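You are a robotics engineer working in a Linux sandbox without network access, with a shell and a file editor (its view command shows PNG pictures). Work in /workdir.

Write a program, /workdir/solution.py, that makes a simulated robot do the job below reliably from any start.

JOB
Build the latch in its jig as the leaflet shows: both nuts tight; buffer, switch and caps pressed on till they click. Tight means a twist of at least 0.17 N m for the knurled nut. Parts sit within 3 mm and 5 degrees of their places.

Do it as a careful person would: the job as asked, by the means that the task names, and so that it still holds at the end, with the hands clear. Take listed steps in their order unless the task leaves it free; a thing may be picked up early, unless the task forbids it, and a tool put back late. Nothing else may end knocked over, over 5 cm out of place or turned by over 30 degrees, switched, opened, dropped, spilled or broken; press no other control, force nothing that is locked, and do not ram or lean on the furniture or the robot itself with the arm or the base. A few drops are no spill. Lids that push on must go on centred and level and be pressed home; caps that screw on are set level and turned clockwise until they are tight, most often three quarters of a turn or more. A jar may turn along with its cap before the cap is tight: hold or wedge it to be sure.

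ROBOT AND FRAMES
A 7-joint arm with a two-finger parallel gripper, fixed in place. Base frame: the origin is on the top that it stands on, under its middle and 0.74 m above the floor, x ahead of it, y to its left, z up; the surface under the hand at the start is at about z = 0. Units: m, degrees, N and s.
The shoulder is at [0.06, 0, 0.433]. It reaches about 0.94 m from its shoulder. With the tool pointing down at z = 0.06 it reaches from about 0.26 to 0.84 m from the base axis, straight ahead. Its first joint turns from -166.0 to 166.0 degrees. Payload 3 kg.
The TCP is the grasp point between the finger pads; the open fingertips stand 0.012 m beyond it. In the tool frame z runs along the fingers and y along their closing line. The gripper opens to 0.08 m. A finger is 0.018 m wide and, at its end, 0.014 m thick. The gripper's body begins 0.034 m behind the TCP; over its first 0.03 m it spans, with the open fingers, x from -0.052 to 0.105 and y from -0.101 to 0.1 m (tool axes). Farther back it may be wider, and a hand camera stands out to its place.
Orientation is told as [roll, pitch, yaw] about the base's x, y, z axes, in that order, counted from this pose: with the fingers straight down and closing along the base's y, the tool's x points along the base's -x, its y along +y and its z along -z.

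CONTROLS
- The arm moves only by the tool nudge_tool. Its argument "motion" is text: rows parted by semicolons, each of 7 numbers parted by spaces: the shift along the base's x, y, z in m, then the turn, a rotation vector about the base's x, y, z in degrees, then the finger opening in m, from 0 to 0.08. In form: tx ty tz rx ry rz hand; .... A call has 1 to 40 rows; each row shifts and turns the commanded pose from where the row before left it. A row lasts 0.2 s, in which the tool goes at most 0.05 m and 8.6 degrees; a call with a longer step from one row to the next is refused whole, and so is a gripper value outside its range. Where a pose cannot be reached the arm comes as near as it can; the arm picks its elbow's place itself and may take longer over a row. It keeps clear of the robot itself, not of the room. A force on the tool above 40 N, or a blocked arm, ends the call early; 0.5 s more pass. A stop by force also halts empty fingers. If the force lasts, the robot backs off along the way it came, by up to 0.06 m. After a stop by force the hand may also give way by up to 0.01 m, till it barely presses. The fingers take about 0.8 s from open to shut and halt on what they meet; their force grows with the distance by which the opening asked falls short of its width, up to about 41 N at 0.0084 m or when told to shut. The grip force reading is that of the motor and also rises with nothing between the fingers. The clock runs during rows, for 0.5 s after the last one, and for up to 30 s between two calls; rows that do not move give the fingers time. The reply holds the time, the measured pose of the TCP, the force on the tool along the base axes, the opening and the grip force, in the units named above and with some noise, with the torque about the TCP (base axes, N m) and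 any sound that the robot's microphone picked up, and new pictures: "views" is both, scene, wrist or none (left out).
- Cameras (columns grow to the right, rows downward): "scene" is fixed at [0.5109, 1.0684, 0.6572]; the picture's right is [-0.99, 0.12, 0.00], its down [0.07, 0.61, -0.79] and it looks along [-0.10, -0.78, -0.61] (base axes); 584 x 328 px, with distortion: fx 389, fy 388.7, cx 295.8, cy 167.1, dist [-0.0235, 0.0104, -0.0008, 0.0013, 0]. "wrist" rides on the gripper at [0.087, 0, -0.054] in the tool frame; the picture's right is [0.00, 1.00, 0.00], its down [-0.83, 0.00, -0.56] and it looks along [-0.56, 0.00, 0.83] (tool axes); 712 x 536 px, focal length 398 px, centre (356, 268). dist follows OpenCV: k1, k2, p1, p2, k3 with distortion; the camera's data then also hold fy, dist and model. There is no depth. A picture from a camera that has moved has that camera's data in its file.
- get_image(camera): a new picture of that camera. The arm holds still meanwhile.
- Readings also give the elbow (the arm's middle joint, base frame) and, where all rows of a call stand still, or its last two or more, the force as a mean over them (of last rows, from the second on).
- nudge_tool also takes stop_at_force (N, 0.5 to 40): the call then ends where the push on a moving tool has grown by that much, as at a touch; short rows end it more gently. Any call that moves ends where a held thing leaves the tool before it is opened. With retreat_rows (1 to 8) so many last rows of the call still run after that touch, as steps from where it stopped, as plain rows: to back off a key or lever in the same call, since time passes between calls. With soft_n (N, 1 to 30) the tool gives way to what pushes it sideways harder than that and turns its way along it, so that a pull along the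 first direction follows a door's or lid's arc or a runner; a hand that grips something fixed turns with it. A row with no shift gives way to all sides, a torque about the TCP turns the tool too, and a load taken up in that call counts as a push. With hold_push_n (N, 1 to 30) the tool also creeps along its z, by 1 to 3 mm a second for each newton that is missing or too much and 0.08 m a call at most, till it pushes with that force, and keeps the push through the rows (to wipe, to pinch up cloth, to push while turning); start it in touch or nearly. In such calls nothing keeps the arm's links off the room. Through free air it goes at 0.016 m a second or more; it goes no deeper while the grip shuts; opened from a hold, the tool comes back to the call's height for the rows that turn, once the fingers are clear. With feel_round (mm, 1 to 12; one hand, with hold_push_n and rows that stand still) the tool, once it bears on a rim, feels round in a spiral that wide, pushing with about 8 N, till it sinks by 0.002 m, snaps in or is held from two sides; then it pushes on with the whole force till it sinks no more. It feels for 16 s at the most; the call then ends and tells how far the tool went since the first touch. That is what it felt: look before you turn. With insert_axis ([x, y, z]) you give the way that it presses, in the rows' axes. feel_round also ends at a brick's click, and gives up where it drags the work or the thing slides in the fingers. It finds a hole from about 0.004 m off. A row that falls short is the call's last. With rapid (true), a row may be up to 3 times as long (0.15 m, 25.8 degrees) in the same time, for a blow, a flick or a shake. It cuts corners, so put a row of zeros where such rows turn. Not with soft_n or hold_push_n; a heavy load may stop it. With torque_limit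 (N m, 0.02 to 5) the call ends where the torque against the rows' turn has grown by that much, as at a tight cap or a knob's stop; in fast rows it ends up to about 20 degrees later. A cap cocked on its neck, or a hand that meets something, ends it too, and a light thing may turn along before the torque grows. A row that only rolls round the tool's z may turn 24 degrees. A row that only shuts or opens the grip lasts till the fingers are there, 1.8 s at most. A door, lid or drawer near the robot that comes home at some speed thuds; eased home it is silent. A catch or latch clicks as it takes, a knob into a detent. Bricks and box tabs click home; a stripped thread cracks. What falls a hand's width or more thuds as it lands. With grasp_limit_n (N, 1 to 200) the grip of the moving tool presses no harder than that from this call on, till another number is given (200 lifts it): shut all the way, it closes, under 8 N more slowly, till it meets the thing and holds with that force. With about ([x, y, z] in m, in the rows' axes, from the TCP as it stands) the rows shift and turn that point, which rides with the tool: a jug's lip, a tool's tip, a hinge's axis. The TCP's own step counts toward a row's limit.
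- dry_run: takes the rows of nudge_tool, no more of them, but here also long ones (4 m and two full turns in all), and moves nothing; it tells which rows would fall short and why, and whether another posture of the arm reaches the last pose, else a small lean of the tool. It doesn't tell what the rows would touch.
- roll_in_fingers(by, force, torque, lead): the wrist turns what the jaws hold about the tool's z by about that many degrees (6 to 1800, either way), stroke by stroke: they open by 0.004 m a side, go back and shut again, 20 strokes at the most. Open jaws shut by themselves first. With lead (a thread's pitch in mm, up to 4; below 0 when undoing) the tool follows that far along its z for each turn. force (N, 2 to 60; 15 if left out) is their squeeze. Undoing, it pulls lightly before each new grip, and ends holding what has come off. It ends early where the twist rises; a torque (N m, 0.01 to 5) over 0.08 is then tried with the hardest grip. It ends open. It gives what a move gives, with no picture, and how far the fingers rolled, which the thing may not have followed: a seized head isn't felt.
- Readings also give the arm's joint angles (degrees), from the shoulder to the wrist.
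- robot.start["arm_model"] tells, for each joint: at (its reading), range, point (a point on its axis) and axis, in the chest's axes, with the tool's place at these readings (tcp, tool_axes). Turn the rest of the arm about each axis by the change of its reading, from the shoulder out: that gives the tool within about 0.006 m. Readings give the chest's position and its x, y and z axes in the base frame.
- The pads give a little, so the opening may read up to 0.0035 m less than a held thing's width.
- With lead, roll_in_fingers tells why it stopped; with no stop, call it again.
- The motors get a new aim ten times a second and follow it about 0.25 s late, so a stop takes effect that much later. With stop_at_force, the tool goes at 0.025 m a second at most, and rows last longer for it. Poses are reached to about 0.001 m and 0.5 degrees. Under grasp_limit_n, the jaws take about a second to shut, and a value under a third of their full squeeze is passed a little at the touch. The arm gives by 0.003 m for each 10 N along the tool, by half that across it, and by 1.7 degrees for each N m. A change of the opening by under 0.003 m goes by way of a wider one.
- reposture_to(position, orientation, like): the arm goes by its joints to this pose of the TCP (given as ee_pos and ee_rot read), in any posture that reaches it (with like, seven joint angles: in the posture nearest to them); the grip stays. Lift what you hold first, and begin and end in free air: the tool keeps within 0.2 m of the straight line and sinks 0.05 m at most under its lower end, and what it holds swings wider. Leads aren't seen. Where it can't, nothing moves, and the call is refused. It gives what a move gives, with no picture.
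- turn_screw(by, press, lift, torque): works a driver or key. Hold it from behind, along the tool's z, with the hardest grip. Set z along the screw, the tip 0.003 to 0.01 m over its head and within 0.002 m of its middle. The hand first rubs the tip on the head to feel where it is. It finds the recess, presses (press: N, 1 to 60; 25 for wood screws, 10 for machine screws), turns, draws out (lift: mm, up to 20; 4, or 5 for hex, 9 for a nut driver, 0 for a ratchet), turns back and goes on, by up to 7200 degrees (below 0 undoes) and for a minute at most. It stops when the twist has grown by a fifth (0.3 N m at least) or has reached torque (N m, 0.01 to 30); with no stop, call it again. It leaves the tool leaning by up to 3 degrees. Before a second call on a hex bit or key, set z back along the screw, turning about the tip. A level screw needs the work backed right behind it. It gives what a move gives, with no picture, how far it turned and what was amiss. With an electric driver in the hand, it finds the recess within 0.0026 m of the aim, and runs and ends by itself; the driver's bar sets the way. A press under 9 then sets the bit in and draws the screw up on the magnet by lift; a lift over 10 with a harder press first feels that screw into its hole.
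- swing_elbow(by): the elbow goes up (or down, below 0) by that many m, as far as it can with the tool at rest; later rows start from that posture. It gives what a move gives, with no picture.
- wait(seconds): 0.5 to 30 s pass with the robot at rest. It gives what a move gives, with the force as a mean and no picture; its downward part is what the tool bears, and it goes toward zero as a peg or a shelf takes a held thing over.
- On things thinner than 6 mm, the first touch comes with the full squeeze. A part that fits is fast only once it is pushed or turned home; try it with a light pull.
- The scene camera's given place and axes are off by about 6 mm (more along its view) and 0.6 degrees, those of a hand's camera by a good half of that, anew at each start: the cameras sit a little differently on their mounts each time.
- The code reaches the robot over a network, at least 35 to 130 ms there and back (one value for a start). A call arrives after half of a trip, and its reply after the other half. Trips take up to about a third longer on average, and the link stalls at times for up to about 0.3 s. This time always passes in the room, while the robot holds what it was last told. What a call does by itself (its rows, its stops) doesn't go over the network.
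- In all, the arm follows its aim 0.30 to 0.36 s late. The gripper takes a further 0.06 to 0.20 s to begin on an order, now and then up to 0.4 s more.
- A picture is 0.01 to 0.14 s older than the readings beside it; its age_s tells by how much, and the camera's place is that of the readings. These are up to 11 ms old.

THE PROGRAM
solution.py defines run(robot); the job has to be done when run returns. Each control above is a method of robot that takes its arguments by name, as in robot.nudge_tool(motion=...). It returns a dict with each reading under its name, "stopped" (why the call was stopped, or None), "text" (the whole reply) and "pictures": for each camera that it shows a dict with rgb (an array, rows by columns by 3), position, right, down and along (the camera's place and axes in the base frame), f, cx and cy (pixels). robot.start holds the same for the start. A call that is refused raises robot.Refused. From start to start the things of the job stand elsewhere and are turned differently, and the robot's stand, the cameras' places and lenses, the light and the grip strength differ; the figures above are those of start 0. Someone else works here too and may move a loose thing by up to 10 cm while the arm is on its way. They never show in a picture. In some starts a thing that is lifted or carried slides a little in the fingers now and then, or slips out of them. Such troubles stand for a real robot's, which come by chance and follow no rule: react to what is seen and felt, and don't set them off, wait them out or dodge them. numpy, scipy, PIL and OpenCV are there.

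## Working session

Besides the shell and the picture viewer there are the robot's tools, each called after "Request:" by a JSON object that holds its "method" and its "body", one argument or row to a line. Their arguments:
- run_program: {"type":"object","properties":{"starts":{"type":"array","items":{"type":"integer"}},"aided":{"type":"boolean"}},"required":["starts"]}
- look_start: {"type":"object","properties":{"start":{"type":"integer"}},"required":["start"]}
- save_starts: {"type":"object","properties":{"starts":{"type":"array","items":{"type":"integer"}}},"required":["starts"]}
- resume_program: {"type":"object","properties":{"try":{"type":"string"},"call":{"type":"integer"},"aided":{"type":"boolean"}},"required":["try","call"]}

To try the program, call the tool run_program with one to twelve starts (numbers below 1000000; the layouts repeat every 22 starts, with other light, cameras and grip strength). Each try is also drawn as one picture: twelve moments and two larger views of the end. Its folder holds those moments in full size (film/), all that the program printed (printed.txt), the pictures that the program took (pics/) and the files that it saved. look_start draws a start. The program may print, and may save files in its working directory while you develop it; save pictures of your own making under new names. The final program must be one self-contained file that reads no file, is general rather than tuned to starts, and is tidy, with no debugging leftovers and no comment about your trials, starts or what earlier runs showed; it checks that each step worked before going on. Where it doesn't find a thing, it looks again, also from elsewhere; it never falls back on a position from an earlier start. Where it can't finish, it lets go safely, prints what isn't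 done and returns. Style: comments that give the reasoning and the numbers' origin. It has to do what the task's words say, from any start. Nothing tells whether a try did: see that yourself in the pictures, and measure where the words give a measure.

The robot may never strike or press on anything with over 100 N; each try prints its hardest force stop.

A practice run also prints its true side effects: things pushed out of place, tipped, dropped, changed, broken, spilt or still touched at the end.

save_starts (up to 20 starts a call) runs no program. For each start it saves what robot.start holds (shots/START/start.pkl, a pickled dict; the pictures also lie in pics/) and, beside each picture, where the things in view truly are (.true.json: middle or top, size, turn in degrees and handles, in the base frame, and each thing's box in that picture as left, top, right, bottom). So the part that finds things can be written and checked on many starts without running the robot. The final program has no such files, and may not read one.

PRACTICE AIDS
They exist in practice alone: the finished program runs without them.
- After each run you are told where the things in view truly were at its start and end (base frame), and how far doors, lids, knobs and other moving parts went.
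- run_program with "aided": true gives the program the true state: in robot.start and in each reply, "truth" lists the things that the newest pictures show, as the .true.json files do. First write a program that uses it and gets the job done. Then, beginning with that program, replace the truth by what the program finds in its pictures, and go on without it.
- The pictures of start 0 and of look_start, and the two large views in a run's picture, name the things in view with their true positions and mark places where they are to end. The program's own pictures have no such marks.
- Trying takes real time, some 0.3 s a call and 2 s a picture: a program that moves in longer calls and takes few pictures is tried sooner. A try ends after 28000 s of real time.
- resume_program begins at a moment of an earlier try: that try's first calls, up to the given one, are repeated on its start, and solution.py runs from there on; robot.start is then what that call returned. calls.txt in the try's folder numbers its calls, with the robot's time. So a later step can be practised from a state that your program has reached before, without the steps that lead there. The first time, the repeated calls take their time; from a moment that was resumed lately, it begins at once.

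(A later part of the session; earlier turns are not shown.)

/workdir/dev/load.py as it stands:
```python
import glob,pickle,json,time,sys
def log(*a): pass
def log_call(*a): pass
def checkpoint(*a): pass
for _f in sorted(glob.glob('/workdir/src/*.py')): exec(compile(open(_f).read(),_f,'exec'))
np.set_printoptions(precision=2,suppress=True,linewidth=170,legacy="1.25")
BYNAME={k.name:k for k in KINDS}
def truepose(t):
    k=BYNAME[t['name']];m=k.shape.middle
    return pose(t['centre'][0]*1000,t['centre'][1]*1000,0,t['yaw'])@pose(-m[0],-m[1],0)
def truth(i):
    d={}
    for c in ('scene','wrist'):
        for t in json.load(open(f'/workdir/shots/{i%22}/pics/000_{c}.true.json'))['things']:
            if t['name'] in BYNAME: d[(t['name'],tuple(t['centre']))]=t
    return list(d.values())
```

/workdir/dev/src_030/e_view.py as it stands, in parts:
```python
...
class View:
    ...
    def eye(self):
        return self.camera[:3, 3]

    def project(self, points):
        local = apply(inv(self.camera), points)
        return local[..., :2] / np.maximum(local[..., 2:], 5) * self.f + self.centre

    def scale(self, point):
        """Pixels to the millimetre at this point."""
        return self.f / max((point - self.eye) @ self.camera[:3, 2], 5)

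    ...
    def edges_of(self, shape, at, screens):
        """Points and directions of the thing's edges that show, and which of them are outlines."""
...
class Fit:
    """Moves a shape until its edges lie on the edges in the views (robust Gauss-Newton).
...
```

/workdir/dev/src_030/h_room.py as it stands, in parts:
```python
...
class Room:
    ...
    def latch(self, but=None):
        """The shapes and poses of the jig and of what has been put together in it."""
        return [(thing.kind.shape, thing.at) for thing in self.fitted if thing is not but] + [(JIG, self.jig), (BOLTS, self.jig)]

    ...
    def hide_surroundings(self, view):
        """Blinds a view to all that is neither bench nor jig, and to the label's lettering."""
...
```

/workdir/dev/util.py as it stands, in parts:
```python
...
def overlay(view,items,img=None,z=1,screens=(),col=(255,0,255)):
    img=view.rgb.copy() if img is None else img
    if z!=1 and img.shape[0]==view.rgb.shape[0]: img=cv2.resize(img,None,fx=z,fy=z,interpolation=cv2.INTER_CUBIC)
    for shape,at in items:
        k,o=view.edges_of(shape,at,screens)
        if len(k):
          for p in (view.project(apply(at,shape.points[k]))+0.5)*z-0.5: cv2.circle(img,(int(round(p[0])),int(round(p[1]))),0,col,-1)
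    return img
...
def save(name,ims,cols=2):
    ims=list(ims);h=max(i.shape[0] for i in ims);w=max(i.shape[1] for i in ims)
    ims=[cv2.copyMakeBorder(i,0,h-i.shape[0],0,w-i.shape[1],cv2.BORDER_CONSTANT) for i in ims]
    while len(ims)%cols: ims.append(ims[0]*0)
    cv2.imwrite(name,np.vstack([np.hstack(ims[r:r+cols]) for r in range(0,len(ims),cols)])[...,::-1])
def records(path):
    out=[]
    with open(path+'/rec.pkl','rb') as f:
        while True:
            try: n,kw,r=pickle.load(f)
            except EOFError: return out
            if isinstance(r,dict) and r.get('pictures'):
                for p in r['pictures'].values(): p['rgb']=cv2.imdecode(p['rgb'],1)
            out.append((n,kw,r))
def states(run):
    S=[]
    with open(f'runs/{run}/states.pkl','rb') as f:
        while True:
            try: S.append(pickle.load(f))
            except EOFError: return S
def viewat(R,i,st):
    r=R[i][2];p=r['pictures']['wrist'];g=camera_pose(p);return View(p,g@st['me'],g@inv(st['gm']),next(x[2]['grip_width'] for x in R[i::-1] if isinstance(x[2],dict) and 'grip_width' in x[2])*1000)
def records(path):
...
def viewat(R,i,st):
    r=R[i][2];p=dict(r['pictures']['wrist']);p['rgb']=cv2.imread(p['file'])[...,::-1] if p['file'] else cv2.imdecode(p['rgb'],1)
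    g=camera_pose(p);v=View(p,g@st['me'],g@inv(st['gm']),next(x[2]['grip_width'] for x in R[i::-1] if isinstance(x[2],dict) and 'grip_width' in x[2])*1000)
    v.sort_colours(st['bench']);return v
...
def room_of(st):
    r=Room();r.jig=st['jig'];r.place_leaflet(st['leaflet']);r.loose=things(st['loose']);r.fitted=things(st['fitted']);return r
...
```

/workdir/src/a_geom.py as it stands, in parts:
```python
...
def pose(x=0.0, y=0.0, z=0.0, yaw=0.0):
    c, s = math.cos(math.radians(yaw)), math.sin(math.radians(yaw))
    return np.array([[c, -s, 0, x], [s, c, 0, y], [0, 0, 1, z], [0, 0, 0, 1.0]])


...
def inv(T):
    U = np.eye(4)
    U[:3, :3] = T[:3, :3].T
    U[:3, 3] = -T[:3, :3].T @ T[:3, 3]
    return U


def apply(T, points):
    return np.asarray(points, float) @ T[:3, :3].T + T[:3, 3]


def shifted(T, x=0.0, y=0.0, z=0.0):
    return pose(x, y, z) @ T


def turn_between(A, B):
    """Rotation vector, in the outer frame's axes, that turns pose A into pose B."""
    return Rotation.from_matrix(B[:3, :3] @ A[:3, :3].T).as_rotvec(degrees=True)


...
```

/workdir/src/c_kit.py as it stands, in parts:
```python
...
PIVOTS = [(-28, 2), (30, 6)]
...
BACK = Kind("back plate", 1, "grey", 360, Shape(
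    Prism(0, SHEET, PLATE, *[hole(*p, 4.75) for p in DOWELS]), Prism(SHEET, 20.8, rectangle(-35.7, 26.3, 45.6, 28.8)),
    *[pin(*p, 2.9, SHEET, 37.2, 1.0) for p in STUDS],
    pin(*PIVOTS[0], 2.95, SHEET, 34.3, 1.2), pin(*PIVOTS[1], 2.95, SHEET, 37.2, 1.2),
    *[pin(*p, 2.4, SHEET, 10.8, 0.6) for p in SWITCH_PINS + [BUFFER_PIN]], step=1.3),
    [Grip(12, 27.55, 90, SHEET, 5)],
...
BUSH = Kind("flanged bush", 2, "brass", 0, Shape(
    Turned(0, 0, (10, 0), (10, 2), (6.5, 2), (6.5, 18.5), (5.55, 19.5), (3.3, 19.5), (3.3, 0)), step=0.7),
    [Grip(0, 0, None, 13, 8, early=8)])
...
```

```bash
cd /workdir; cat > /tmp/a.py <<'E'
exec(open('/workdir/dev/util.py').read())
import os
for i in sorted(int(x) for x in os.listdir('shots') if x.isdigit()):
    s=pickle.load(open(f'shots/{i}/start.pkl','rb'))
    T=json.load(open(f'shots/{i}/pics/000_scene.true.json'))['things']
    j=[t for t in T if 'jig' in t['name']]
    print(i,s['ee_pos'],s['ee_rot'],s['joint angles'],[ (t['centre'],t.get('yaw')) for t in j][:1])
for d in sorted(glob.glob('runs/03*')):
    try:
        with open(d+'/rec.pkl','rb') as f: s=pickle.load(f)[2]
        print(d,int(d.split('start')[1])%22,s['ee_pos'],s['joint angles'])
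    except Exception as e: print(d,e)
E
OMP_NUM_THREADS=1 python3 /tmp/a.py
```

```text
0 [0.4724, -0.1104, 0.2823] [0.0, 0.0, 0.0] [-11.9, -5.8, -3.1, 150.6, -0.5, 35.2, -14.6] []
1 [0.4212, 0.2672, 0.2598] [0.0, 0.0, 0.0] [36.2, 0.8, 0.3, 147.0, 0.0, 32.2, 36.5] []
2 [0.4827, 0.2836, 0.2913] [0.0, 0.0, 0.0] [32.3, 5.3, 1.5, 134.8, -0.2, 39.9, 34.1] []
3 [0.135, 0.3792, 0.316] [0.0, 0.0, 0.0] [77.5, -17.3, 1.4, 156.4, 0.6, 40.9, 78.3] []
4 [0.478, -0.0831, 0.302] [0.0, 0.0, 0.0] [21.5, -10.2, -33.6, 149.9, -9.0, 39.0, -4.6] []
5 [0.4464, -0.1904, 0.2798] [0.0, 0.0, 0.0] [-24.1, -4.9, -2.2, 150.0, -0.3, 34.8, -26.0] []
6 [0.478, 0.2915, 0.2689] [0.0, 0.0, 0.0] [34.8, 8.0, 0.1, 135.3, 0.0, 36.7, 34.9] []
7 [0.4567, 0.3238, 0.325] [0.0, 0.0, 0.0] [38.8, 2.2, 0.4, 132.9, 0.0, 44.9, 39.3] []
8 [0.4587, 0.1422, 0.2565] [0.0, 0.0, 0.0] [18.3, -2.4, 1.4, 151.9, 0.1, 30.6, 19.6] []
9 [0.5006, 0.2505, 0.2667] [0.0, 0.0, 0.0] [29.6, 7.9, 0.1, 135.8, 0.0, 36.2, 29.7] []
10 [0.3045, 0.3775, 0.2786] [0.0, 0.0, 0.0] [55.7, -1.8, 1.4, 146.5, 0.1, 35.3, 57.0] []
11 [0.3565, 0.2915, 0.3468] [0.0, 0.0, 0.0] [42.3, -15.9, 2.3, 149.6, 0.9, 46.3, 43.8] []
12 [0.3078, 0.3901, 0.2602] [0.0, 0.0, 0.0] [55.7, 2.6, 1.9, 144.6, -0.2, 32.9, 57.7] []
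13 [0.4021, 0.357, 0.335] [0.0, 0.0, 0.0] [45.8, -1.5, 0.4, 135.8, 0.0, 45.7, 46.2] []
14 [0.3271, 0.2869, 0.308] [0.0, 0.0, 0.0] [44.4, -15.2, 2.9, 155.9, 1.2, 39.4, 46.2] []
15 [0.4655, 0.2162, 0.3042] [0.0, 0.0, 0.0] [25.7, -3.6, 2.4, 143.8, 0.2, 39.8, 27.9] []
16 [0.4833, -0.0442, 0.3121] [0.0, 0.0, 0.0] [7.7, -10.3, -14.0, 149.7, -3.8, 40.4, -3.1] []
17 [0.4172, 0.2473, 0.3509] [0.0, 0.0, 0.0] [32.8, -13.0, 1.9, 145.9, 0.6, 47.0, 34.3] []
18 [0.1736, 0.3705, 0.3128] [0.0, 0.0, 0.0] [71.9, -16.7, 1.1, 156.4, 0.5, 40.3, 72.6] []
19 [0.5041, 0.1596, 0.3579] [0.0, 0.0, 0.0] [16.1, -7.4, 3.6, 138.8, 0.6, 48.6, 19.3] []
20 [-0.0349, 0.4886, 0.3523] [0.1, 0.0, 0.1] [79.8, -2.9, 21.1, 134.3, 1.4, 48.3, 99.9] []
21 [0.4839, -0.0183, 0.2864] [0.0, 0.0, 0.0] [10.2, -6.9, -12.9, 151.0, -2.6, 35.8, -0.5] []
runs/030_start50 6 [0.489, 0.0769, 0.1359] [20.8, 22.5, -17.4, 149.1, -49.7, -3.4, -110.2]
runs/031_start46 2 [0.3165, 0.3678, 0.3023] [51.6, -5.1, 3.6, 146.0, 0.5, 39.2, 54.7]
runs/031_start56 12 [0.4311, -0.2223, 0.3424] [13.9, -17.3, -45.1, 146.4, -16.7, 47.2, -18.4]
runs/031_start57 13 [0.4953, 0.2609, 0.2932] [31.3, 4.9, -0.3, 135.0, 0.0, 40.1, 31.0]
runs/031_start58 14 [0.2522, 0.3281, 0.2874] [57.6, -14.2, 2.2, 158.8, 0.9, 35.4, 59.0]
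runs/031_start59 15 [0.4761, -0.0924, 0.2808] [42.5, -9.9, -56.7, 150.4, -14.2, 35.9, -2.2]
runs/031_start60 16 [0.5365, 0.1542, 0.273] [18.1, 6.3, -0.1, 136.9, 0.0, 36.8, 17.9]
runs/031_start61 17 [0.2324, 0.3518, 0.2704] [61.6, -9.5, 2.4, 157.3, 0.8, 32.2, 63.4]
runs/031_start62 18 [0.5258, 0.0966, 0.3036] [11.5, -1.1, 0.2, 140.8, 0.0, 40.3, 11.7]
runs/032_start46 2 [0.4644, 0.1993, 0.1082] [26.9, 26.5, -1.0, 143.7, -4.0, 9.3, -95.1]
runs/033_start58 14 [0.4386, 0.2895, 0.0965] [45.6, 48.4, -12.2, 100.4, -163.5, -33.0, 27.7]
runs/034_start63 19 [0.2748, 0.4284, 0.3464] [60.3, -5.1, 3.1, 138.1, 0.4, 47.0, 63.1]
runs/034_start64 20 [-0.0055, 0.4236, 0.2938] [58.2, -9.4, 41.7, 149.8, 10.2, 37.7, 91.3]
runs/034_start65 21 [0.2481, 0.4418, 0.3039] [66.2, -0.4, 0.7, 139.9, 0.0, 40.5, 67.0]
runs/034_start66 0 [0.5512, 0.0985, 0.2633] [10.9, 7.5, 0.5, 137.1, -0.1, 35.4, 11.4]
runs/034_start67 1 [-0.0039, 0.4407, 0.3102] [59.6, -8.4, 39.1, 146.1, 8.1, 40.7, 92.3]
runs/034_start68 2 [0.499, 0.1132, 0.3361] [11.8, -8.3, 2.7, 143.5, 0.6, 44.8, 14.1]
runs/034_start69 3 [-0.242, 0.5048, 0.3269] [9.6, -49.3, 99.2, 113.0, 53.5, 68.5, 87.2]
runs/034_start70 4 [0.45, 0.3329, 0.3183] [40.3, 3.0, 0.2, 133.0, 0.0, 44.0, 40.5]
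```

View /workdir/pics/t1.png

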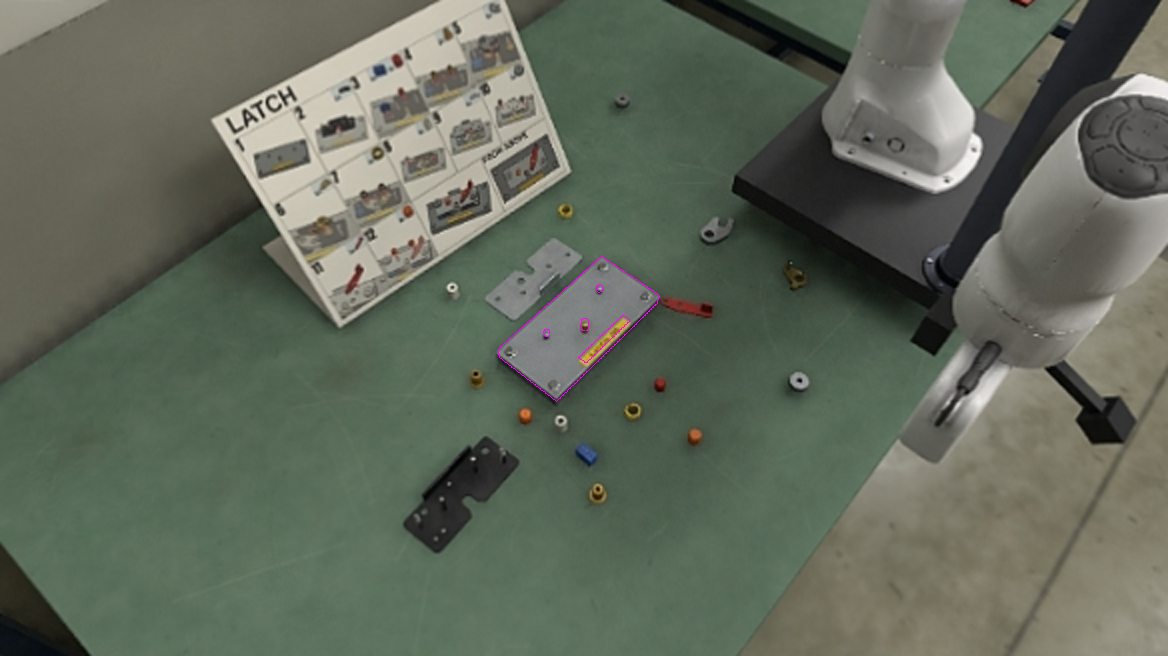

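Request:
{"method": "save_starts", "body": {
  "starts": [1000,1001,1002,1003,1004,1005,1006,1007,1008,1009,1010,1011,1012,1013,1014,1015,1016,1017,1018,1019]
}}

```text
shots/1000: start.pkl, pics/000_scene.true.json, pics/000_wrist.true.json
shots/1001: start.pkl, pics/000_scene.true.json, pics/000_wrist.true.json
shots/1002: start.pkl, pics/000_scene.true.json, pics/000_wrist.true.json
shots/1003: start.pkl, pics/000_scene.true.json, pics/000_wrist.true.json
shots/1004: start.pkl, pics/000_scene.true.json, pics/000_wrist.true.json
shots/1005: start.pkl, pics/000_scene.true.json, pics/000_wrist.true.json
shots/1006: start.pkl, pics/000_scene.true.json, pics/000_wrist.true.json
shots/1007: start.pkl, pics/000_scene.true.json, pics/000_wrist.true.json
shots/1008: start.pkl, pics/000_scene.true.json, pics/000_wrist.true.json
shots/1009: start.pkl, pics/000_scene.true.json, pics/000_wrist.true.json
shots/1010: start.pkl, pics/000_scene.true.json, pics/000_wrist.true.json
shots/1011: start.pkl, pics/000_scene.true.json, pics/000_wrist.true.json
shots/1012: start.pkl, pics/000_scene.true.json, pics/000_wrist.true.json
shots/1013: start.pkl, pics/000_scene.true.json, pics/000_wrist.true.json
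shots/1014: start.pkl, pics/000_scene.true.json, pics/000_wrist.true.json
shots/1015: start.pkl, pics/000_scene.true.json, pics/000_wrist.true.json
shots/1016: start.pkl, pics/000_scene.true.json, pics/000_wrist.true.json
shots/1017: start.pkl, pics/000_scene.true.json, pics/000_wrist.true.json
shots/1018: start.pkl, pics/000_scene.true.json, pics/000_wrist.true.json
shots/1019: start.pkl, pics/000_scene.true.json, pics/000_wrist.true.json
```

```bash
cd /workdir; grep -n "" runs/034_start63/log.txt | sed -n '/flanged bush/,$p' | head -90 | cut -c1-220
```

```text
2:[35] [('cover plate', [449.0, -9.0], 0.81), ('coil spring', [320.0, 163.0], 0.91), ('rubber buffer', [643.0, 273.0], 0.94), ('pawl', [434.0, 253.0], 0.83), ('coil spring', [583.0, 10.0], 0.85), ('push cap', [726.0, 329
3:[35] checkpoint survey
4:[38] approach back plate False False [772.21  18.45  18.61  45.6    8.57  -8.4 ] 3.0 11.0 [-2.0, 68.8, 25.7, 70.6, -22.7, 38.0, -40.3]
5:[38]   seen back plate [-0.07  0.28 -0.  ] [-0.    0.   -0.08] 0.87
6:[40] approach back plate True False [772.19  18.47  18.61  45.5    8.56  -8.41] 3.0 11.0 [-0.5, 72.5, 25.0, 66.9, -22.8, 37.7, -40.4]
7:[40]   seen back plate [-0.11 -0.27 -0.  ] [-0.   -0.    0.02] 0.86
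8:[42] shut 2.8 3.0 36.8 [0.3, -0.2, 0.0] middle [-11.43  27.42   1.68] moved [-0.9  -2.11 -0.  ] [-0.   -0.    0.11] 0.58
9:[46]   grip 2.8 [0.   0.25 0.  ] moved [ 0.07  0.03 -0.  ] [ 0.37 -0.04 -0.03] 0.64
10:[46] over [518.78  14.26  37.91  30.78   6.37 -10.15] early 0.0 room 4.3 [-3.8, 40.7, 10.8, 131.9, -27.4, -1.5, -13.8]
11:[48] seat err [-0.7  -0.27  2.79] [-0.05  0.06 -0.  ] [1.0, -0.8, -2.8] height 2.8
12:[48] checkpoint seat back plate
13:[49]   grip 2.8 [0. 0. 0.] moved [-0.03  0.01  0.01] [0.15 0.01 0.05] 0.7
14:[50]    stopped: stopped in row 3: it sank and bears again, or is held from two sides; the commanded pose is now the measured one
15:[50] felt err (tool axes) [ 0.6   0.1  -0.11] height -0.1
16:[51] centred [-0.18 -0.26 -0.05] [-0.7, 0.2, 0.1]
17:[54] placed back plate [-0.25  0.29] -0.05 like 0.67 122.6
18:[54] checkpoint back plate
19:[57] approach sensor switch False True [739.32  36.85  15.    -3.63   0.    -0.  ] 24 32.0 [27.9, 64.9, 12.4, 70.1, -15.6, 46.5, 10.8]
20:[57]   seen sensor switch [-0.06 -2.03  0.  ] [ 0.   -0.    0.49] 0.87
21:[59] approach sensor switch True True [738.05  36.73  15.    -3.01   0.    -0.  ] 24 32.0 [28.5, 70.4, 11.8, 66.4, -15.9, 44.6, 10.1]
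22:[59]   seen sensor switch [0.41 0.21 0.  ] [ 0.   -0.   -0.07] 0.9
23:[61] shut 23.3 24 36.8 [-1.6, -0.6, 0.3] middle [ 1.34 -0.07  6.81] moved [ 1.19 -1.31  0.  ] [-0.    0.   -0.37] 0.98
24:[65]   grip 23.3 [0. 0. 1.] moved [ 0.06 -0.01  0.  ] [ 0.09  1.18 -0.23] 0.95
25:[65]   plate [-0.36 -0.08] -0.17 0.7 492
26:[65] over [559.87  21.61  39.22 -66.52  -1.11  -0.62] early 0.0 room 3.2 [23.6, 39.3, -1.7, 120.6, 3.2, 20.4, 63.6]
27:[67] seat err [-0.83 -0.06  7.38] [-0.19 -0.15  0.11] [0.7, 0.6, 0.0] height 7.4
28:[67] checkpoint seat sensor switch
29:[68]   grip 23.3 [0. 0. 0.] moved [ 0.06  0.   -0.07] [-0.01  0.27  0.08] 0.83
30:[69]    heard: snap
31:[69]    stopped: stopped in row 3: it sank and bears again, or is held from two sides; the commanded pose is now the measured one
32:[69] felt err (tool axes) [ 0.62 -0.7   0.11] height -0.0
33:[73] placed sensor switch [ 0.9  -0.66] -179.56 like 0.7 157.2
34:[73] checkpoint sensor switch
35:[76] approach rubber buffer False True [643.08  25.27  18.5  -75.27   0.    -0.  ] 14 22.0 [28.8, 48.3, -3.6, 101.8, 4.8, 29.6, 72.1]
36:[76]   seen rubber buffer [-0.54 -0.42 -0.  ] [-0. -0. -0.] 0.97
37:[79] approach rubber buffer True True [642.41  25.26  18.5  -75.26  -0.    -0.  ] 14 22.0 [28.6, 54.9, -3.3, 98.2, 5.2, 26.7, 72.0]
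38:[79]   seen rubber buffer [ 0.27  0.14 -0.  ] [-0. -0.  0.] 0.98
39:[81] shut 13.1 14 37.2 [-0.6, -0.6, -0.4] middle [-1.88 -0.13  9.36] moved [1.21 0.13 0.  ] [-0.  0.  0.] 0.89
40:[82] TROUBLE the rubber buffer cannot be brought to its place [642.5 274.7  47. ] 13.100000000000001 
41:[82] checkpoint trouble
42:[86]   grip 13.1 [0. 0. 0.] moved [-0.01  0.08 -0.03] [ 0.15 -0.33 -0.  ] 0.95
43:[88] aside rubber buffer lean 0 [530.19  31.73  16.71 -81.62  -0.03  -0.42] [ 0.13  0.7  -0.21] [0.3, 0.0, 0.6]
44:[94] approach rubber buffer False True [529.96  31.68  18.2  -71.76   0.     0.  ] 14 22.0 [34.6, 36.7, -2.4, 127.1, 3.9, 16.2, 69.1]
45:[94]   seen rubber buffer [-0.98  1.09  0.3 ] [-0. -0.  0.] 0.97
46:[96] approach rubber buffer True True [529.71  31.83  18.5  -71.92  -0.    -0.  ] 14 22.0 [34.6, 44.7, -1.8, 123.3, 4.4, 12.1, 69.0]
47:[96]   seen rubber buffer [ 0.03 -0.08 -0.  ] [-0.  0.  0.] 0.97
48:[98] shut 13.1 14 36.9 [-0.3, -0.3, 0.9] middle [ 0.25  0.06 11.25] moved [-0.53 -1.59 -0.  ] [ 0. -0. -0.] 0.95
49:[102]   grip 13.1 [0. 0. 0.] moved [-0.02 -0.02 -0.02] [-0.32 -0.44  0.  ] 0.92
50:[102]   plate [ 0.39 -0.59] 0.21 0.7 584
51:[102] over [526.45  16.12  41.93 -61.    -0.15   0.41] early 0.0 room -0.2 [20.1, 36.1, -3.0, 127.9, 5.3, 15.9, 57.8]
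52:[104] seat err [ 0.54 -0.64  6.77] [-0.24 -0.29  0.08] [-0.4, 1.2, -0.8] height 6.8
53:[104] checkpoint seat rubber buffer
54:[105]   grip 13.1 [0. 0. 0.] moved [ 0.02 -0.15  0.06] [-0.09  0.21 -0.  ] 0.82
55:[106]    stopped: stopped in row 3: it sank and bears again, or is held from two sides; the commanded pose is now the measured one
56:[106] felt err (tool axes) [-0.12 -0.66 -3.76] height 3.7
57:[107] press 8 42.300000000000004 [-0.5, 1.3, 5.9] False
58:[108]    heard: snap
59:[108] press 12 41.800000000000004 [-0.8, 0.7, 11.1] True
60:[112] placed rubber buffer [0.04 0.52] 130.19 like 0.71 231.8
61:[112] checkpoint rubber buffer
62:[114] approach flanged bush False True [633.27  36.3   20.   -56.3   -0.     0.  ] 13 21.0 [35.5, 46.7, 0.6, 104.4, -1.1, 28.9, 57.1]
63:[114]   seen flanged bush [-0.31 -0.55 -0.  ] [ 0. -0. -0.] 0.94
64:[116] approach flanged bush True True [632.7   36.28  20.   -56.28   0.     0.  ] 13 21.0 [35.9, 53.4, 0.5, 100.5, -1.0, 26.1, 57.3]
65:[116]   seen flanged bush [ 0.2  0.3 -0. ] [-0. -0.  0.] 0.87
66:[118] shut 12.1 13 36.9 [0.2, -0.1, -1.1] middle [ 1.41 -0.02 10.16] moved [-0.4  -2.25 -0.  ] [ 0. -0.  0.] 0.58
67:[121]   grip 12.1 [0. 0. 0.] moved [ 0.01 -0.06  0.04] [ 0.05  0.1  -0.  ] 0.72
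68:[121]   plate [0.51 0.62] -0.11 0.62 657
69:[121] over [541.66  18.76  42.95  66.05   0.16  -0.05] early 8.0 room 2.8 [-3.4, 39.6, 18.5, 123.3, -33.1, 21.5, -42.9]
70:[123] seat err [ 0.32  0.89 11.35] [ 0.01 -0.22  0.19] [-0.1, 0.4, -0.7] height 11.3
71:[123] checkpoint seat flanged bush
72:[124]   grip 12.1 [0. 0. 0.] moved [ 0.03 -0.01 -0.  ] [-0.01  0.17 -0.  ] 0.63
73:[125] felt err (tool axes) [-0.99  0.07  0.46] height -0.4
74:[128] placed flanged bush [-3.64 -0.11] -119.81 like 0.47 289.6
75:[134]   stray flanged bush (array([572.3 , 171.64,  33.46]), 5, 0.4)
76:[134]   stray flanged bush (array([575.04, 170.89,  23.34]), 179, 0.66)
77:[134] examined flanged bush [575. 175.  33.] 3 (array([574.86, 170.79,  23.36]), 180, 0.66, False)
78:[136] approach flanged bush False False [545.3   18.91  42.14  61.09  10.5   -5.8 ] 19.989480704571292 27.989480704571292 [-17.4, 39.9, 28.0, 128.1, -26.9, 13.7, -49.8]
79:[136]   seen flanged bush [ 0.29 -0.01 -0.01] [ 0.13 -0.22 -0.03] 0.7
80:[138] approach flanged bush True False [545.54  18.9   42.11  61.1   10.51  -5.8 ] 19.996441862585925 27.996441862585925 [-11.3, 47.3, 22.2, 123.4, -29.1, 9.8, -47.7]
81:[138]   seen flanged bush [ 0.18 -0.43  0.03] [ 0.23 -0.62  0.05] 0.57
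82:[139] MISSED flanged bush [-0.51 -1.91  2.83] 28.0
83:[146]   stray flanged bush (array([572.63, 171.47,  33.97]), 3, 0.41)
84:[146]   stray flanged bush (array([576.01, 171.32,  23.35]), 174, 0.69)
85:[146] examined flanged bush [575. 170.  23.] 3 (array([575.12, 170.92,  23.3 ]), 180, 0.69, False)
86:[148] approach flanged bush False False [541.2   18.77  44.56 111.23 -35.42 -13.76] 19.999978158294084 27.999978158294084 [33.9, 36.8, -4.7, 123.2, -72.4, 36.8, -33.7]
87:[148]   seen flanged bush [ 0.19 -0.01 -0.04] [ 0.03  0.04 -0.12] 1.1
88:[151]    resync [ 0.97 -0.53  1.1 ]
89:[151] approach flanged bush True False [541.39  18.76  44.52 111.24 -35.42 -13.76] 19.999865957132215 23.999865957132215 [32.5, 43.2, -7.2, 119.1, -78.3, 32.0, -29.8]
90:[151]   seen flanged bush [ 0.85 -0.64 -0.02] [0.1  0.12 0.08] 0.87
91:[152] MISSED flanged bush [-8.31 11.83 14.99] 24.299999999999997
```

```bash
cd /workdir; cat > /tmp/a.py <<'E'
exec(open('/workdir/dev/util.py').read())
R=records('034_start63');S=states('034_start63')
st=[s for n,t,s in S if n<=128][-1]
room=room_of(st);goal=room.fitted[0].at@pose(*PIVOTS[0],3)
ims=[]
for i in range(120,147):
    if isinstance(R[i][2],dict) and (R[i][2].get('pictures') or {}).get('wrist'):
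        v=viewat(R,i,st);c=v.project(apply(goal,(0,0,10)));s=v.scale(goal[:3,3]);h=int(30*s)
        x,y=int(c[0]),int(c[1])
        im=cv2.copyMakeBorder(v.rgb,300,300,300,300,0)[y-h+300:y+h+300,x-h+300:x+h+300]
        z=300/(2*h);im=cv2.resize(im,(300,300),interpolation=cv2.INTER_CUBIC);im2=im.copy()
        k,o=v.edges_of(BUSH.shape,goal,room.latch())
        for p in (v.project(apply(goal,BUSH.shape.points[k]))-(x-h,y-h)+0.5)*z: cv2.circle(im2,(int(p[0]),int(p[1])),0,(255,0,255),-1)
        cv2.putText(im,str(i),(5,20),0,0.7,(255,255,255),2);ims+=[im,im2]
save('pics/t2.png',ims[:20],4)
import os
for i in range(1000,1020):
    s=pickle.load(open(f'shots/{i}/start.pkl','rb'));print(i,s['ee_pos'],s['joint angles'])
E
OMP_NUM_THREADS=1 python3 /tmp/a.py
```

```text
1000 [0.5106, 0.2293, 0.3311] [26.7, 0.6, 0.3, 133.9, 0.0, 45.5, 27.0]
1001 [0.195, 0.4073, 0.3414] [70.2, -12.9, 1.4, 147.5, 0.4, 45.3, 71.3]
1002 [0.4678, 0.0794, 0.3204] [9.3, -12.8, 1.7, 151.1, 0.6, 41.7, 10.6]
1003 [0.3035, 0.3244, 0.3225] [51.2, -14.7, 2.0, 152.7, 0.8, 42.0, 52.6]
1004 [0.1896, 0.4964, 0.2629] [73.3, 9.3, 2.0, 134.7, -0.5, 36.1, 75.7]
1005 [0.3023, 0.3954, 0.3165] [55.7, -4.4, 2.9, 142.5, 0.3, 41.9, 58.3]
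1006 [0.4153, 0.2512, 0.3445] [33.4, -12.3, 1.9, 146.3, 0.6, 46.0, 34.9]
1007 [0.4095, -0.1616, 0.3054] [-25.1, -16.1, 0.4, 157.2, 0.2, 38.9, -24.9]
1008 [0.4061, 0.2657, 0.2542] [36.8, -0.2, 0.7, 149.5, 0.0, 30.7, 37.5]
1009 [0.2953, 0.3211, 0.2506] [51.2, -5.2, 2.6, 156.6, 0.5, 28.6, 53.4]
1010 [0.0284, 0.4567, 0.3309] [54.5, -9.0, 39.6, 142.8, 8.2, 44.5, 87.9]
1011 [0.4981, 0.1038, 0.3391] [10.4, -9.1, 2.9, 143.8, 0.6, 45.2, 12.9]
1012 [0.2743, 0.3138, 0.2945] [53.2, -15.4, 2.7, 158.5, 1.2, 36.8, 54.8]
1013 [0.2258, 0.3966, 0.2573] [64.9, -1.6, 2.5, 150.6, 0.1, 30.9, 67.2]
1014 [0.4094, 0.2604, 0.355] [34.9, -13.2, 1.8, 145.5, 0.6, 47.7, 36.3]
1015 [-0.0866, 0.3245, 0.2758] [46.8, -49.2, 75.6, 158.3, 60.4, 57.4, 71.9]
1016 [0.164, 0.4572, 0.3158] [75.0, -3.5, 2.3, 141.6, 0.2, 41.9, 77.1]
1017 [0.4654, -0.1373, 0.3035] [26.5, -12.1, -46.5, 149.4, -13.7, 39.9, -8.7]
1018 [0.4664, 0.134, 0.3251] [15.9, -11.3, 2.3, 148.7, 0.7, 42.6, 17.8]
1019 [0.1468, 0.4707, 0.274] [77.6, 3.0, 1.9, 141.2, -0.2, 35.8, 79.7]
```

View /workdir/pics/t2.png

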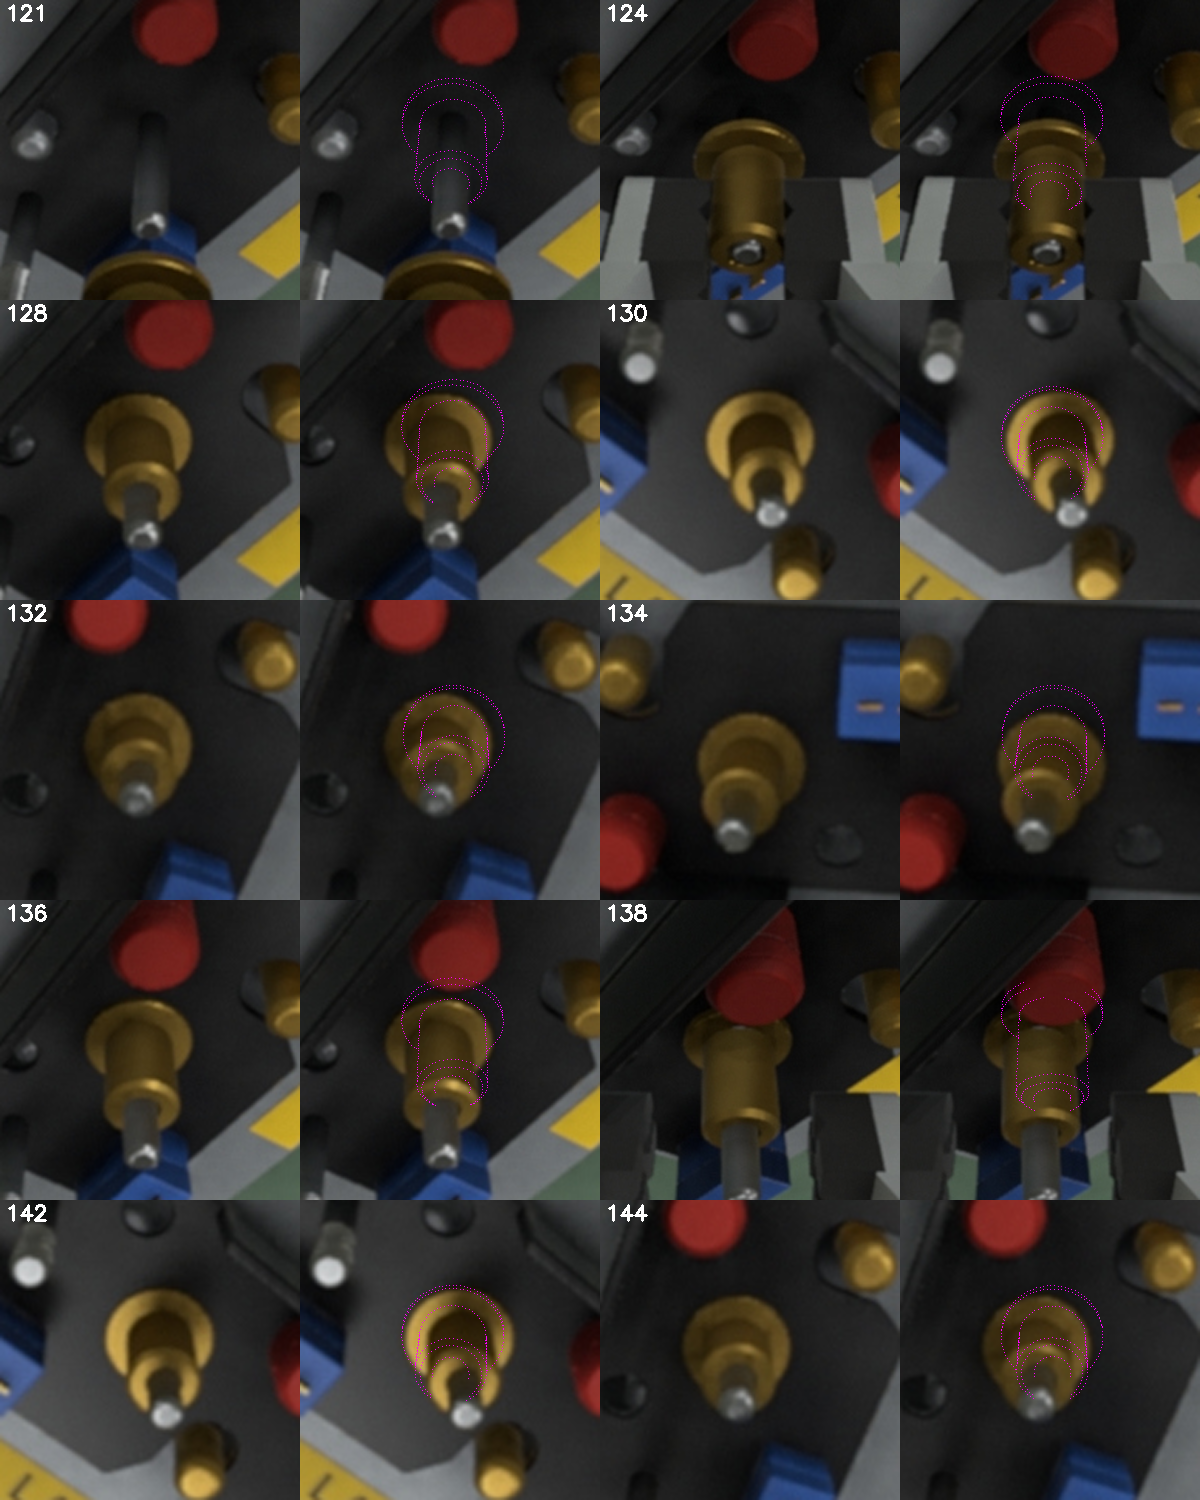

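```bash
cd /workdir; cat > /tmp/a.py <<'E'
exec(open('/workdir/dev/util.py').read())
R=records('034_start63');S=states('034_start63')
st=[s for n,t,s in S if n<=128][-1]
room=room_of(st);goal=room.fitted[0].at@pose(*PIVOTS[0],3)
for i in range(121,131):
    n,kw,r=R[i];print(i,n,{k:(str(v)[:150]) for k,v in kw.items()});print('    ',r.get('ee_pos'),r.get('force'),r.get('wrist_torque'),r.get('grip_width'),r.get('stopped'))
ims=[]
for i in (121,124,128,132):
    v=viewat(R,i,st);ims.append(overlay(v,[(BACK.shape,room.fitted[0].at)]))
save('pics/t3.png',ims,2)
views=[viewat(R,i,st) for i in (128,130,132,134)]
for v in views: room.hide_surroundings(v)
for z in (0,2,4):
  f=Fit(views,BACK.shape,shifted(room.fitted[0].at,z=z),(3,3,3,3,3,2),reaches=(12,8,6,4,3,2,2),screens=room.latch(but=room.fitted[0]))
  print((inv(room.jig)@f.at)[:3,3],turn_between(np.eye(4),inv(room.jig)@f.at),f.support)
E
OMP_NUM_THREADS=1 python3 /tmp/a.py; tail -32 runs/034_start63/printed.txt | cut -c1-200
```

```text
121 nudge_tool {'motion': '0.002000 -0.014000 0.002574 0.005139 -0.001451 7.008039 0.000000; 0.002000 -0.013000 0.002574 0.004941 -0.002293 7.008039 0.000000; 0.002000 -0.014000', 'views': 'wrist'}
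     [0.5729, 0.1757, 0.0893] [-0.1, 0.2, -0.2] [0.02, 0.0, 0.03] 0.0121 None
122 nudge_tool {'motion': '0.000000 -0.001000 -0.001000 0.100627 0.042447 -0.314566 0.000000; 0.000000 0.000000 -0.002411 0.000000 0.000000 0.000000 0.000000; 0.000000 0.000000 ', 'views': 'none', 'stop_at_force': '4.0'}
     [0.5722, 0.1742, 0.0782] [0.5, -0.4, 0.2] [0.0, 0.04, 0.01] 0.0121 None
123 nudge_tool {'motion': '0.000000 0.000000 -0.000500 -0.000000 -0.000000 -0.000000 0.000000; 0.001000 0.000000 -0.000500 0.000000 0.000000 -0.000000 0.000000; 0.000000 0.00000', 'views': 'none', 'stop_at_force': '4.0'}
     [0.5732, 0.1751, 0.0547] [-0.1, 0.4, -0.7] [0.0, -0.01, -0.01] 0.0121 stopped in row 27: the force on the tool changed by as much as was asked; the commanded pose now lies on the row's line, as far along as the tool got
124 get_image {'camera': 'wrist'}
     None None None None None
125 nudge_tool {'motion': '0.000000 0.000000 0.000000 0.000000 0.000000 0.000000 0.000000; 0.000000 0.000000 0.000000 0.000000 0.000000 0.000000 0.000000; 0.000000 0.000000 0.00', 'views': 'none', 'hold_push_n': '8', 'feel_round': '3', 'insert_axis': '[0, 0, -1]'}
     [0.5729, 0.1752, 0.0429] [-3.0, 11.2, 8.2] [0.03, 0.05, -0.01] 0.0121 None
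126 nudge_tool {'motion': '0.000000 0.000000 0.000000 0.000000 0.000000 0.000000 0.016100', 'views': 'none'}
     [0.5735, 0.1747, 0.0419] [3.8, 0.5, -2.5] [0.03, -0.07, 0.02] 0.0155 None
127 nudge_tool {'motion': '0.000000 0.000000 0.002000 -0.000000 -0.000000 0.000000 0.016100; 0.000000 0.000000 0.002000 0.000000 0.000000 0.000000 0.016100', 'views': 'none'}
     [0.5736, 0.1715, 0.0426] [2.5, 8.0, -4.0] [0.09, -0.03, 0.08] 0.0155 None
128 nudge_tool {'motion': '0.000000 0.000000 0.008743 -0.000000 -0.000000 0.000000 0.016100; 0.000000 0.000000 0.008743 0.000000 0.000000 0.000000 0.016100; 0.000000 0.000000 0.', 'views': 'wrist'}
     [0.5747, 0.1689, 0.1056] [-0.1, 0.0, -0.2] [-0.03, -0.01, 0.04] 0.016 None
129 dry_run {'motion': '-0.000097 0.000549 0.002475 -0.196941 -1.005163 7.414565 0.016100; -0.000097 0.000549 0.002475 -0.323450 -0.988303 7.412375 0.016100; -0.000098 0.0005'}
     None None None None None
130 nudge_tool {'motion': '0.000000 0.001000 0.002475 -0.196941 -1.005163 7.414565 0.080000; 0.000000 0.000000 0.002475 -0.323450 -0.988303 7.412375 0.080000; 0.000000 0.001000 ', 'views': 'wrist'}
     [0.5721, 0.1766, 0.1343] [-0.1, -0.1, 0.0] [-0.01, -0.01, 0.0] 0.0802 None
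[-0.49  2.78 25.24] [ 0.14  4.34 -2.43] 0.6740988480118915
[-0.49  2.78 25.24] [ 0.14  4.34 -2.43] 0.6702602230483271
[-0.49  2.78 25.25] [ 0.14  4.34 -2.43] 0.6695167286245353
gave up the flanged bush did not go on
```

View /workdir/pics/t3.png

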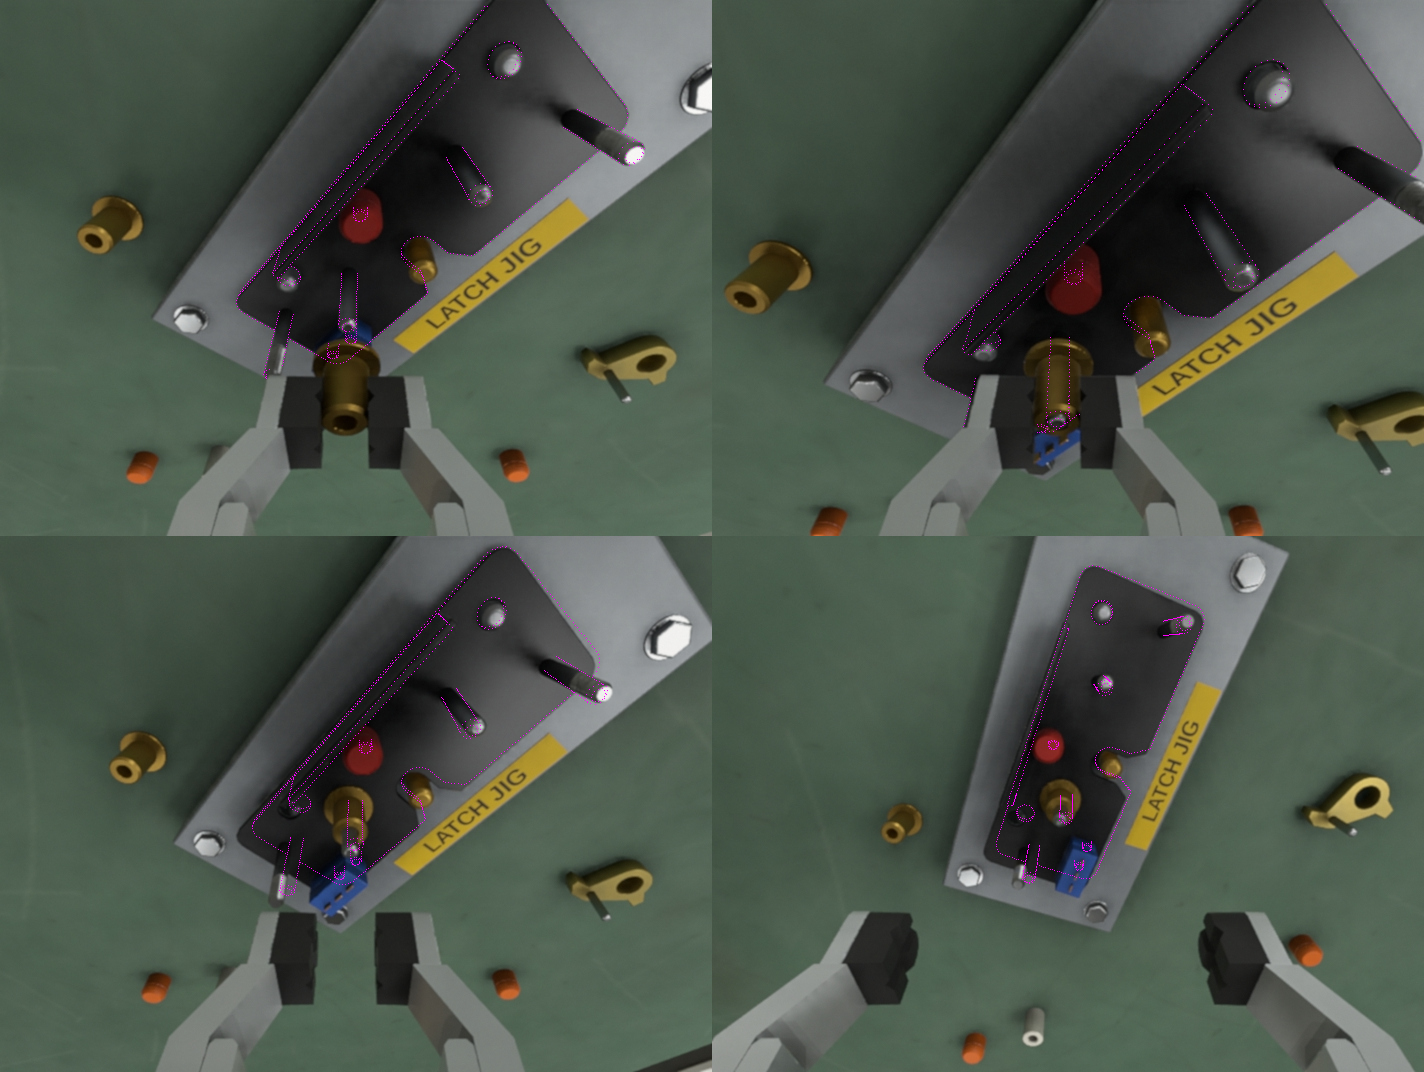

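```bash
cd /workdir; cat > /tmp/a.py <<'E'
exec(open('/workdir/dev/util.py').read())
R=records('034_start63')
for i in (123,125,126,127): print(i,R[i][2]['text'],'\n')
for d in sorted(glob.glob('runs/03[1-4]*')+glob.glob('runs/02[6-9]*')):
    try: R=records(d)
    except Exception as e: continue
    for i,(n,kw,r) in enumerate(R):
        if kw.get('feel_round') and isinstance(r,dict):
            f=np.hypot(*r['force'][:2])
            if not r['stopped'] or 'sank and bears' not in r['stopped'] or f>4:
                nxt=[x[2] for x in R[i+1:i+5] if isinstance(x[2],dict) and 'ee_pos' in x[2]]
                print(d[5:],i,kw['hold_push_n'],round(r['time']-next(x[2]['time'] for x in R[i-1::-1] if 'time' in x[2]),1),r['force'],(r['stopped'] or 'None')[17:60],[ (np.round((np.array(x['ee_pos'])-r['ee_pos'])[:2]*1000,1).tolist(),round(np.hypot(*x['force'][:2]))) for x in nxt])
E
OMP_NUM_THREADS=1 python3 /tmp/a.py | cut -c1-260
```

```text
123 time: 264.6
ee_pos: [0.5732, 0.1751, 0.0547]
ee_rot: [-0.2, -0.2, 85.0]
force: [-0.1, 0.4, -0.7]
wrist_torque: [0.0, -0.01, -0.01]
grip_width: 0.0121
grasp_force: 36.8
joint angles: [-0.9, 44.6, 15.4, 120.6, -35.0, 18.7, -41.3]
elbow: [0.3398, 0.0165, 0.6028]
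joints allow a turn about the tool's z of: [230.0, -190.0]
chest position: [0.0, 0.0001, 0.4331]
chest axes: [[1.0, 0.0, 0.0], [0.0, 1.0, 0.0], [0.0, 0.0, 1.0]]
stopped in row 27: the force on the tool changed by as much as was asked; the commanded pose now lies on the row's line, as far along as the tool got 

125 time: 283.6
ee_pos: [0.5729, 0.1752, 0.0429]
ee_rot: [-0.1, -0.3, 85.2]
force: [-3.0, 11.2, 8.2]
mean force: [-1.3, 0.44, 6.93]
wrist_torque: [0.03, 0.05, -0.01]
grip_width: 0.0121
grasp_force: 36.6
joint angles: [-0.3, 46.4, 14.6, 119.6, -35.3, 17.9, -41.4]
elbow: [0.3429, 0.0208, 0.5951]
joints allow a turn about the tool's z of: [230.0, -190.0]
the tool went since the first touch: [-0.0005, -0.0002, -0.0003]
chest position: [0.0, 0.0001, 0.4331]
chest axes: [[1.0, 0.0, 0.0001], [0.0, 1.0, 0.0], [-0.0001, 0.0, 1.0]] 

126 time: 285.8
ee_pos: [0.5735, 0.1747, 0.0419]
ee_rot: [-0.3, -0.3, 85.2]
force: [3.8, 0.5, -2.5]
mean force: [3.59, 0.64, -2.72]
wrist_torque: [0.03, -0.07, 0.02]
grip_width: 0.0155
grasp_force: 0.1
joint angles: [-0.1, 46.5, 14.4, 119.6, -35.5, 17.6, -41.2]
elbow: [0.3432, 0.0171, 0.5938]
joints allow a turn about the tool's z of: [230.0, -190.0]
chest position: [0.0, 0.0001, 0.4331]
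chest axes: [[1.0, 0.0, -0.0001], [0.0, 1.0, 0.0], [0.0001, 0.0, 1.0]] 

127 time: 287.0
ee_pos: [0.5736, 0.1715, 0.0426]
ee_rot: [0.1, -0.3, 85.6]
force: [2.5, 8.0, -4.0]
wrist_torque: [0.09, -0.03, 0.08]
grip_width: 0.0155
grasp_force: 0.1
joint angles: [-0.8, 46.4, 14.7, 119.6, -35.3, 18.1, -42.2]
elbow: [0.3456, 0.017, 0.5923]
joints allow a turn about the tool's z of: [230.0, -190.0]
chest position: [0.0, 0.0001, 0.4331]
chest axes: [[1.0, 0.0, -0.0001], [0.0, 1.0, 0.0], [0.0001, 0.0, 1.0]] 

029_start45 272 8 19.8 [-0.1, -1.7, 10.0]  [([-0.6, 0.9], 4), ([-0.8, 0.6], 1), ([-2.0, 1.1], 1), ([-2.2, 0.9], 1)]
029_start45 395 8 17.9 [1.0, -15.5, 10.2]  [([0.1, 0.0], 1), ([-0.4, 2.4], 6), ([-0.6, 5.1], 1)]
029_start53 240 8 19.0 [2.7, 4.4, 5.6]  [([-1.0, -0.2], 6), ([-1.0, -0.1], 0), ([-2.8, -1.4], 1), ([-3.6, -1.4], 0)]
029_start55 47 8 18.4 [-6.2, -1.2, 6.7]  [([0.0, 0.0], 2), ([-0.1, 0.0], 0), ([0.2, 0.1], 0), ([0.1, -0.1], 1)]
029_start55 150 8 18.7 [-0.8, 0.4, 10.6]  [([-0.1, 0.7], 5), ([0.0, 0.8], 1), ([-0.4, 1.6], 1), ([-0.6, 0.9], 0)]
029_start55 274 8 18.7 [-4.6, 3.4, 5.3]  [([0.1, 0.1], 6), ([-0.4, -0.1], 0), ([2.1, -1.3], 2), ([2.1, -2.1], 0)]
029_start55 508 8 18.0 [-6.5, -4.8, 7.9]  [([0.0, 0.2], 5), ([-0.1, 0.1], 0), ([2.4, 0.7], 1), ([2.0, 0.6], 0)]
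031_start57 279 8 18.6 [10.0, -2.2, 7.1]  [([-0.1, -0.2], 9), ([-0.1, -0.2], 0), ([-6.4, -0.3], 0), ([-5.9, -1.0], 1)]
031_start60 144 8 18.3 [-1.2, -7.9, 6.7]  [([0.0, 0.4], 3), ([-0.1, 0.4], 1), ([-0.1, 1.4], 1), ([-0.5, 1.7], 1)]
031_start62 318 8 19.3 [6.6, 11.4, 2.9]  [([0.0, -0.1], 12), ([0.0, 0.1], 1), ([-2.4, -5.8], 1), ([-2.2, -5.2], 1)]
034_start63 125 8 19.0 [-3.0, 11.2, 8.2]  [([0.6, -0.5], 4), ([0.7, -3.7], 8), ([1.8, -6.3], 0)]
034_start64 262 8 19.5 [-1.7, 1.9, 7.8]  [([-0.3, -0.1], 4), ([-0.5, -0.2], 1), ([0.0, -2.2], 0), ([0.4, -2.3], 1)]
034_start67 42 8 18.6 [4.7, 0.9, 5.7]  [([-0.1, 0.0], 5), ([-0.1, -0.1], 0), ([-2.3, -0.9], 2), ([-2.8, -1.1], 0)]
034_start67 285 8 19.2 [0.1, 1.4, 4.5]  [([-0.3, 0.2], 1), ([-0.6, 0.0], 1), ([-0.4, -0.1], 1), ([-0.6, -0.7], 1)]
```

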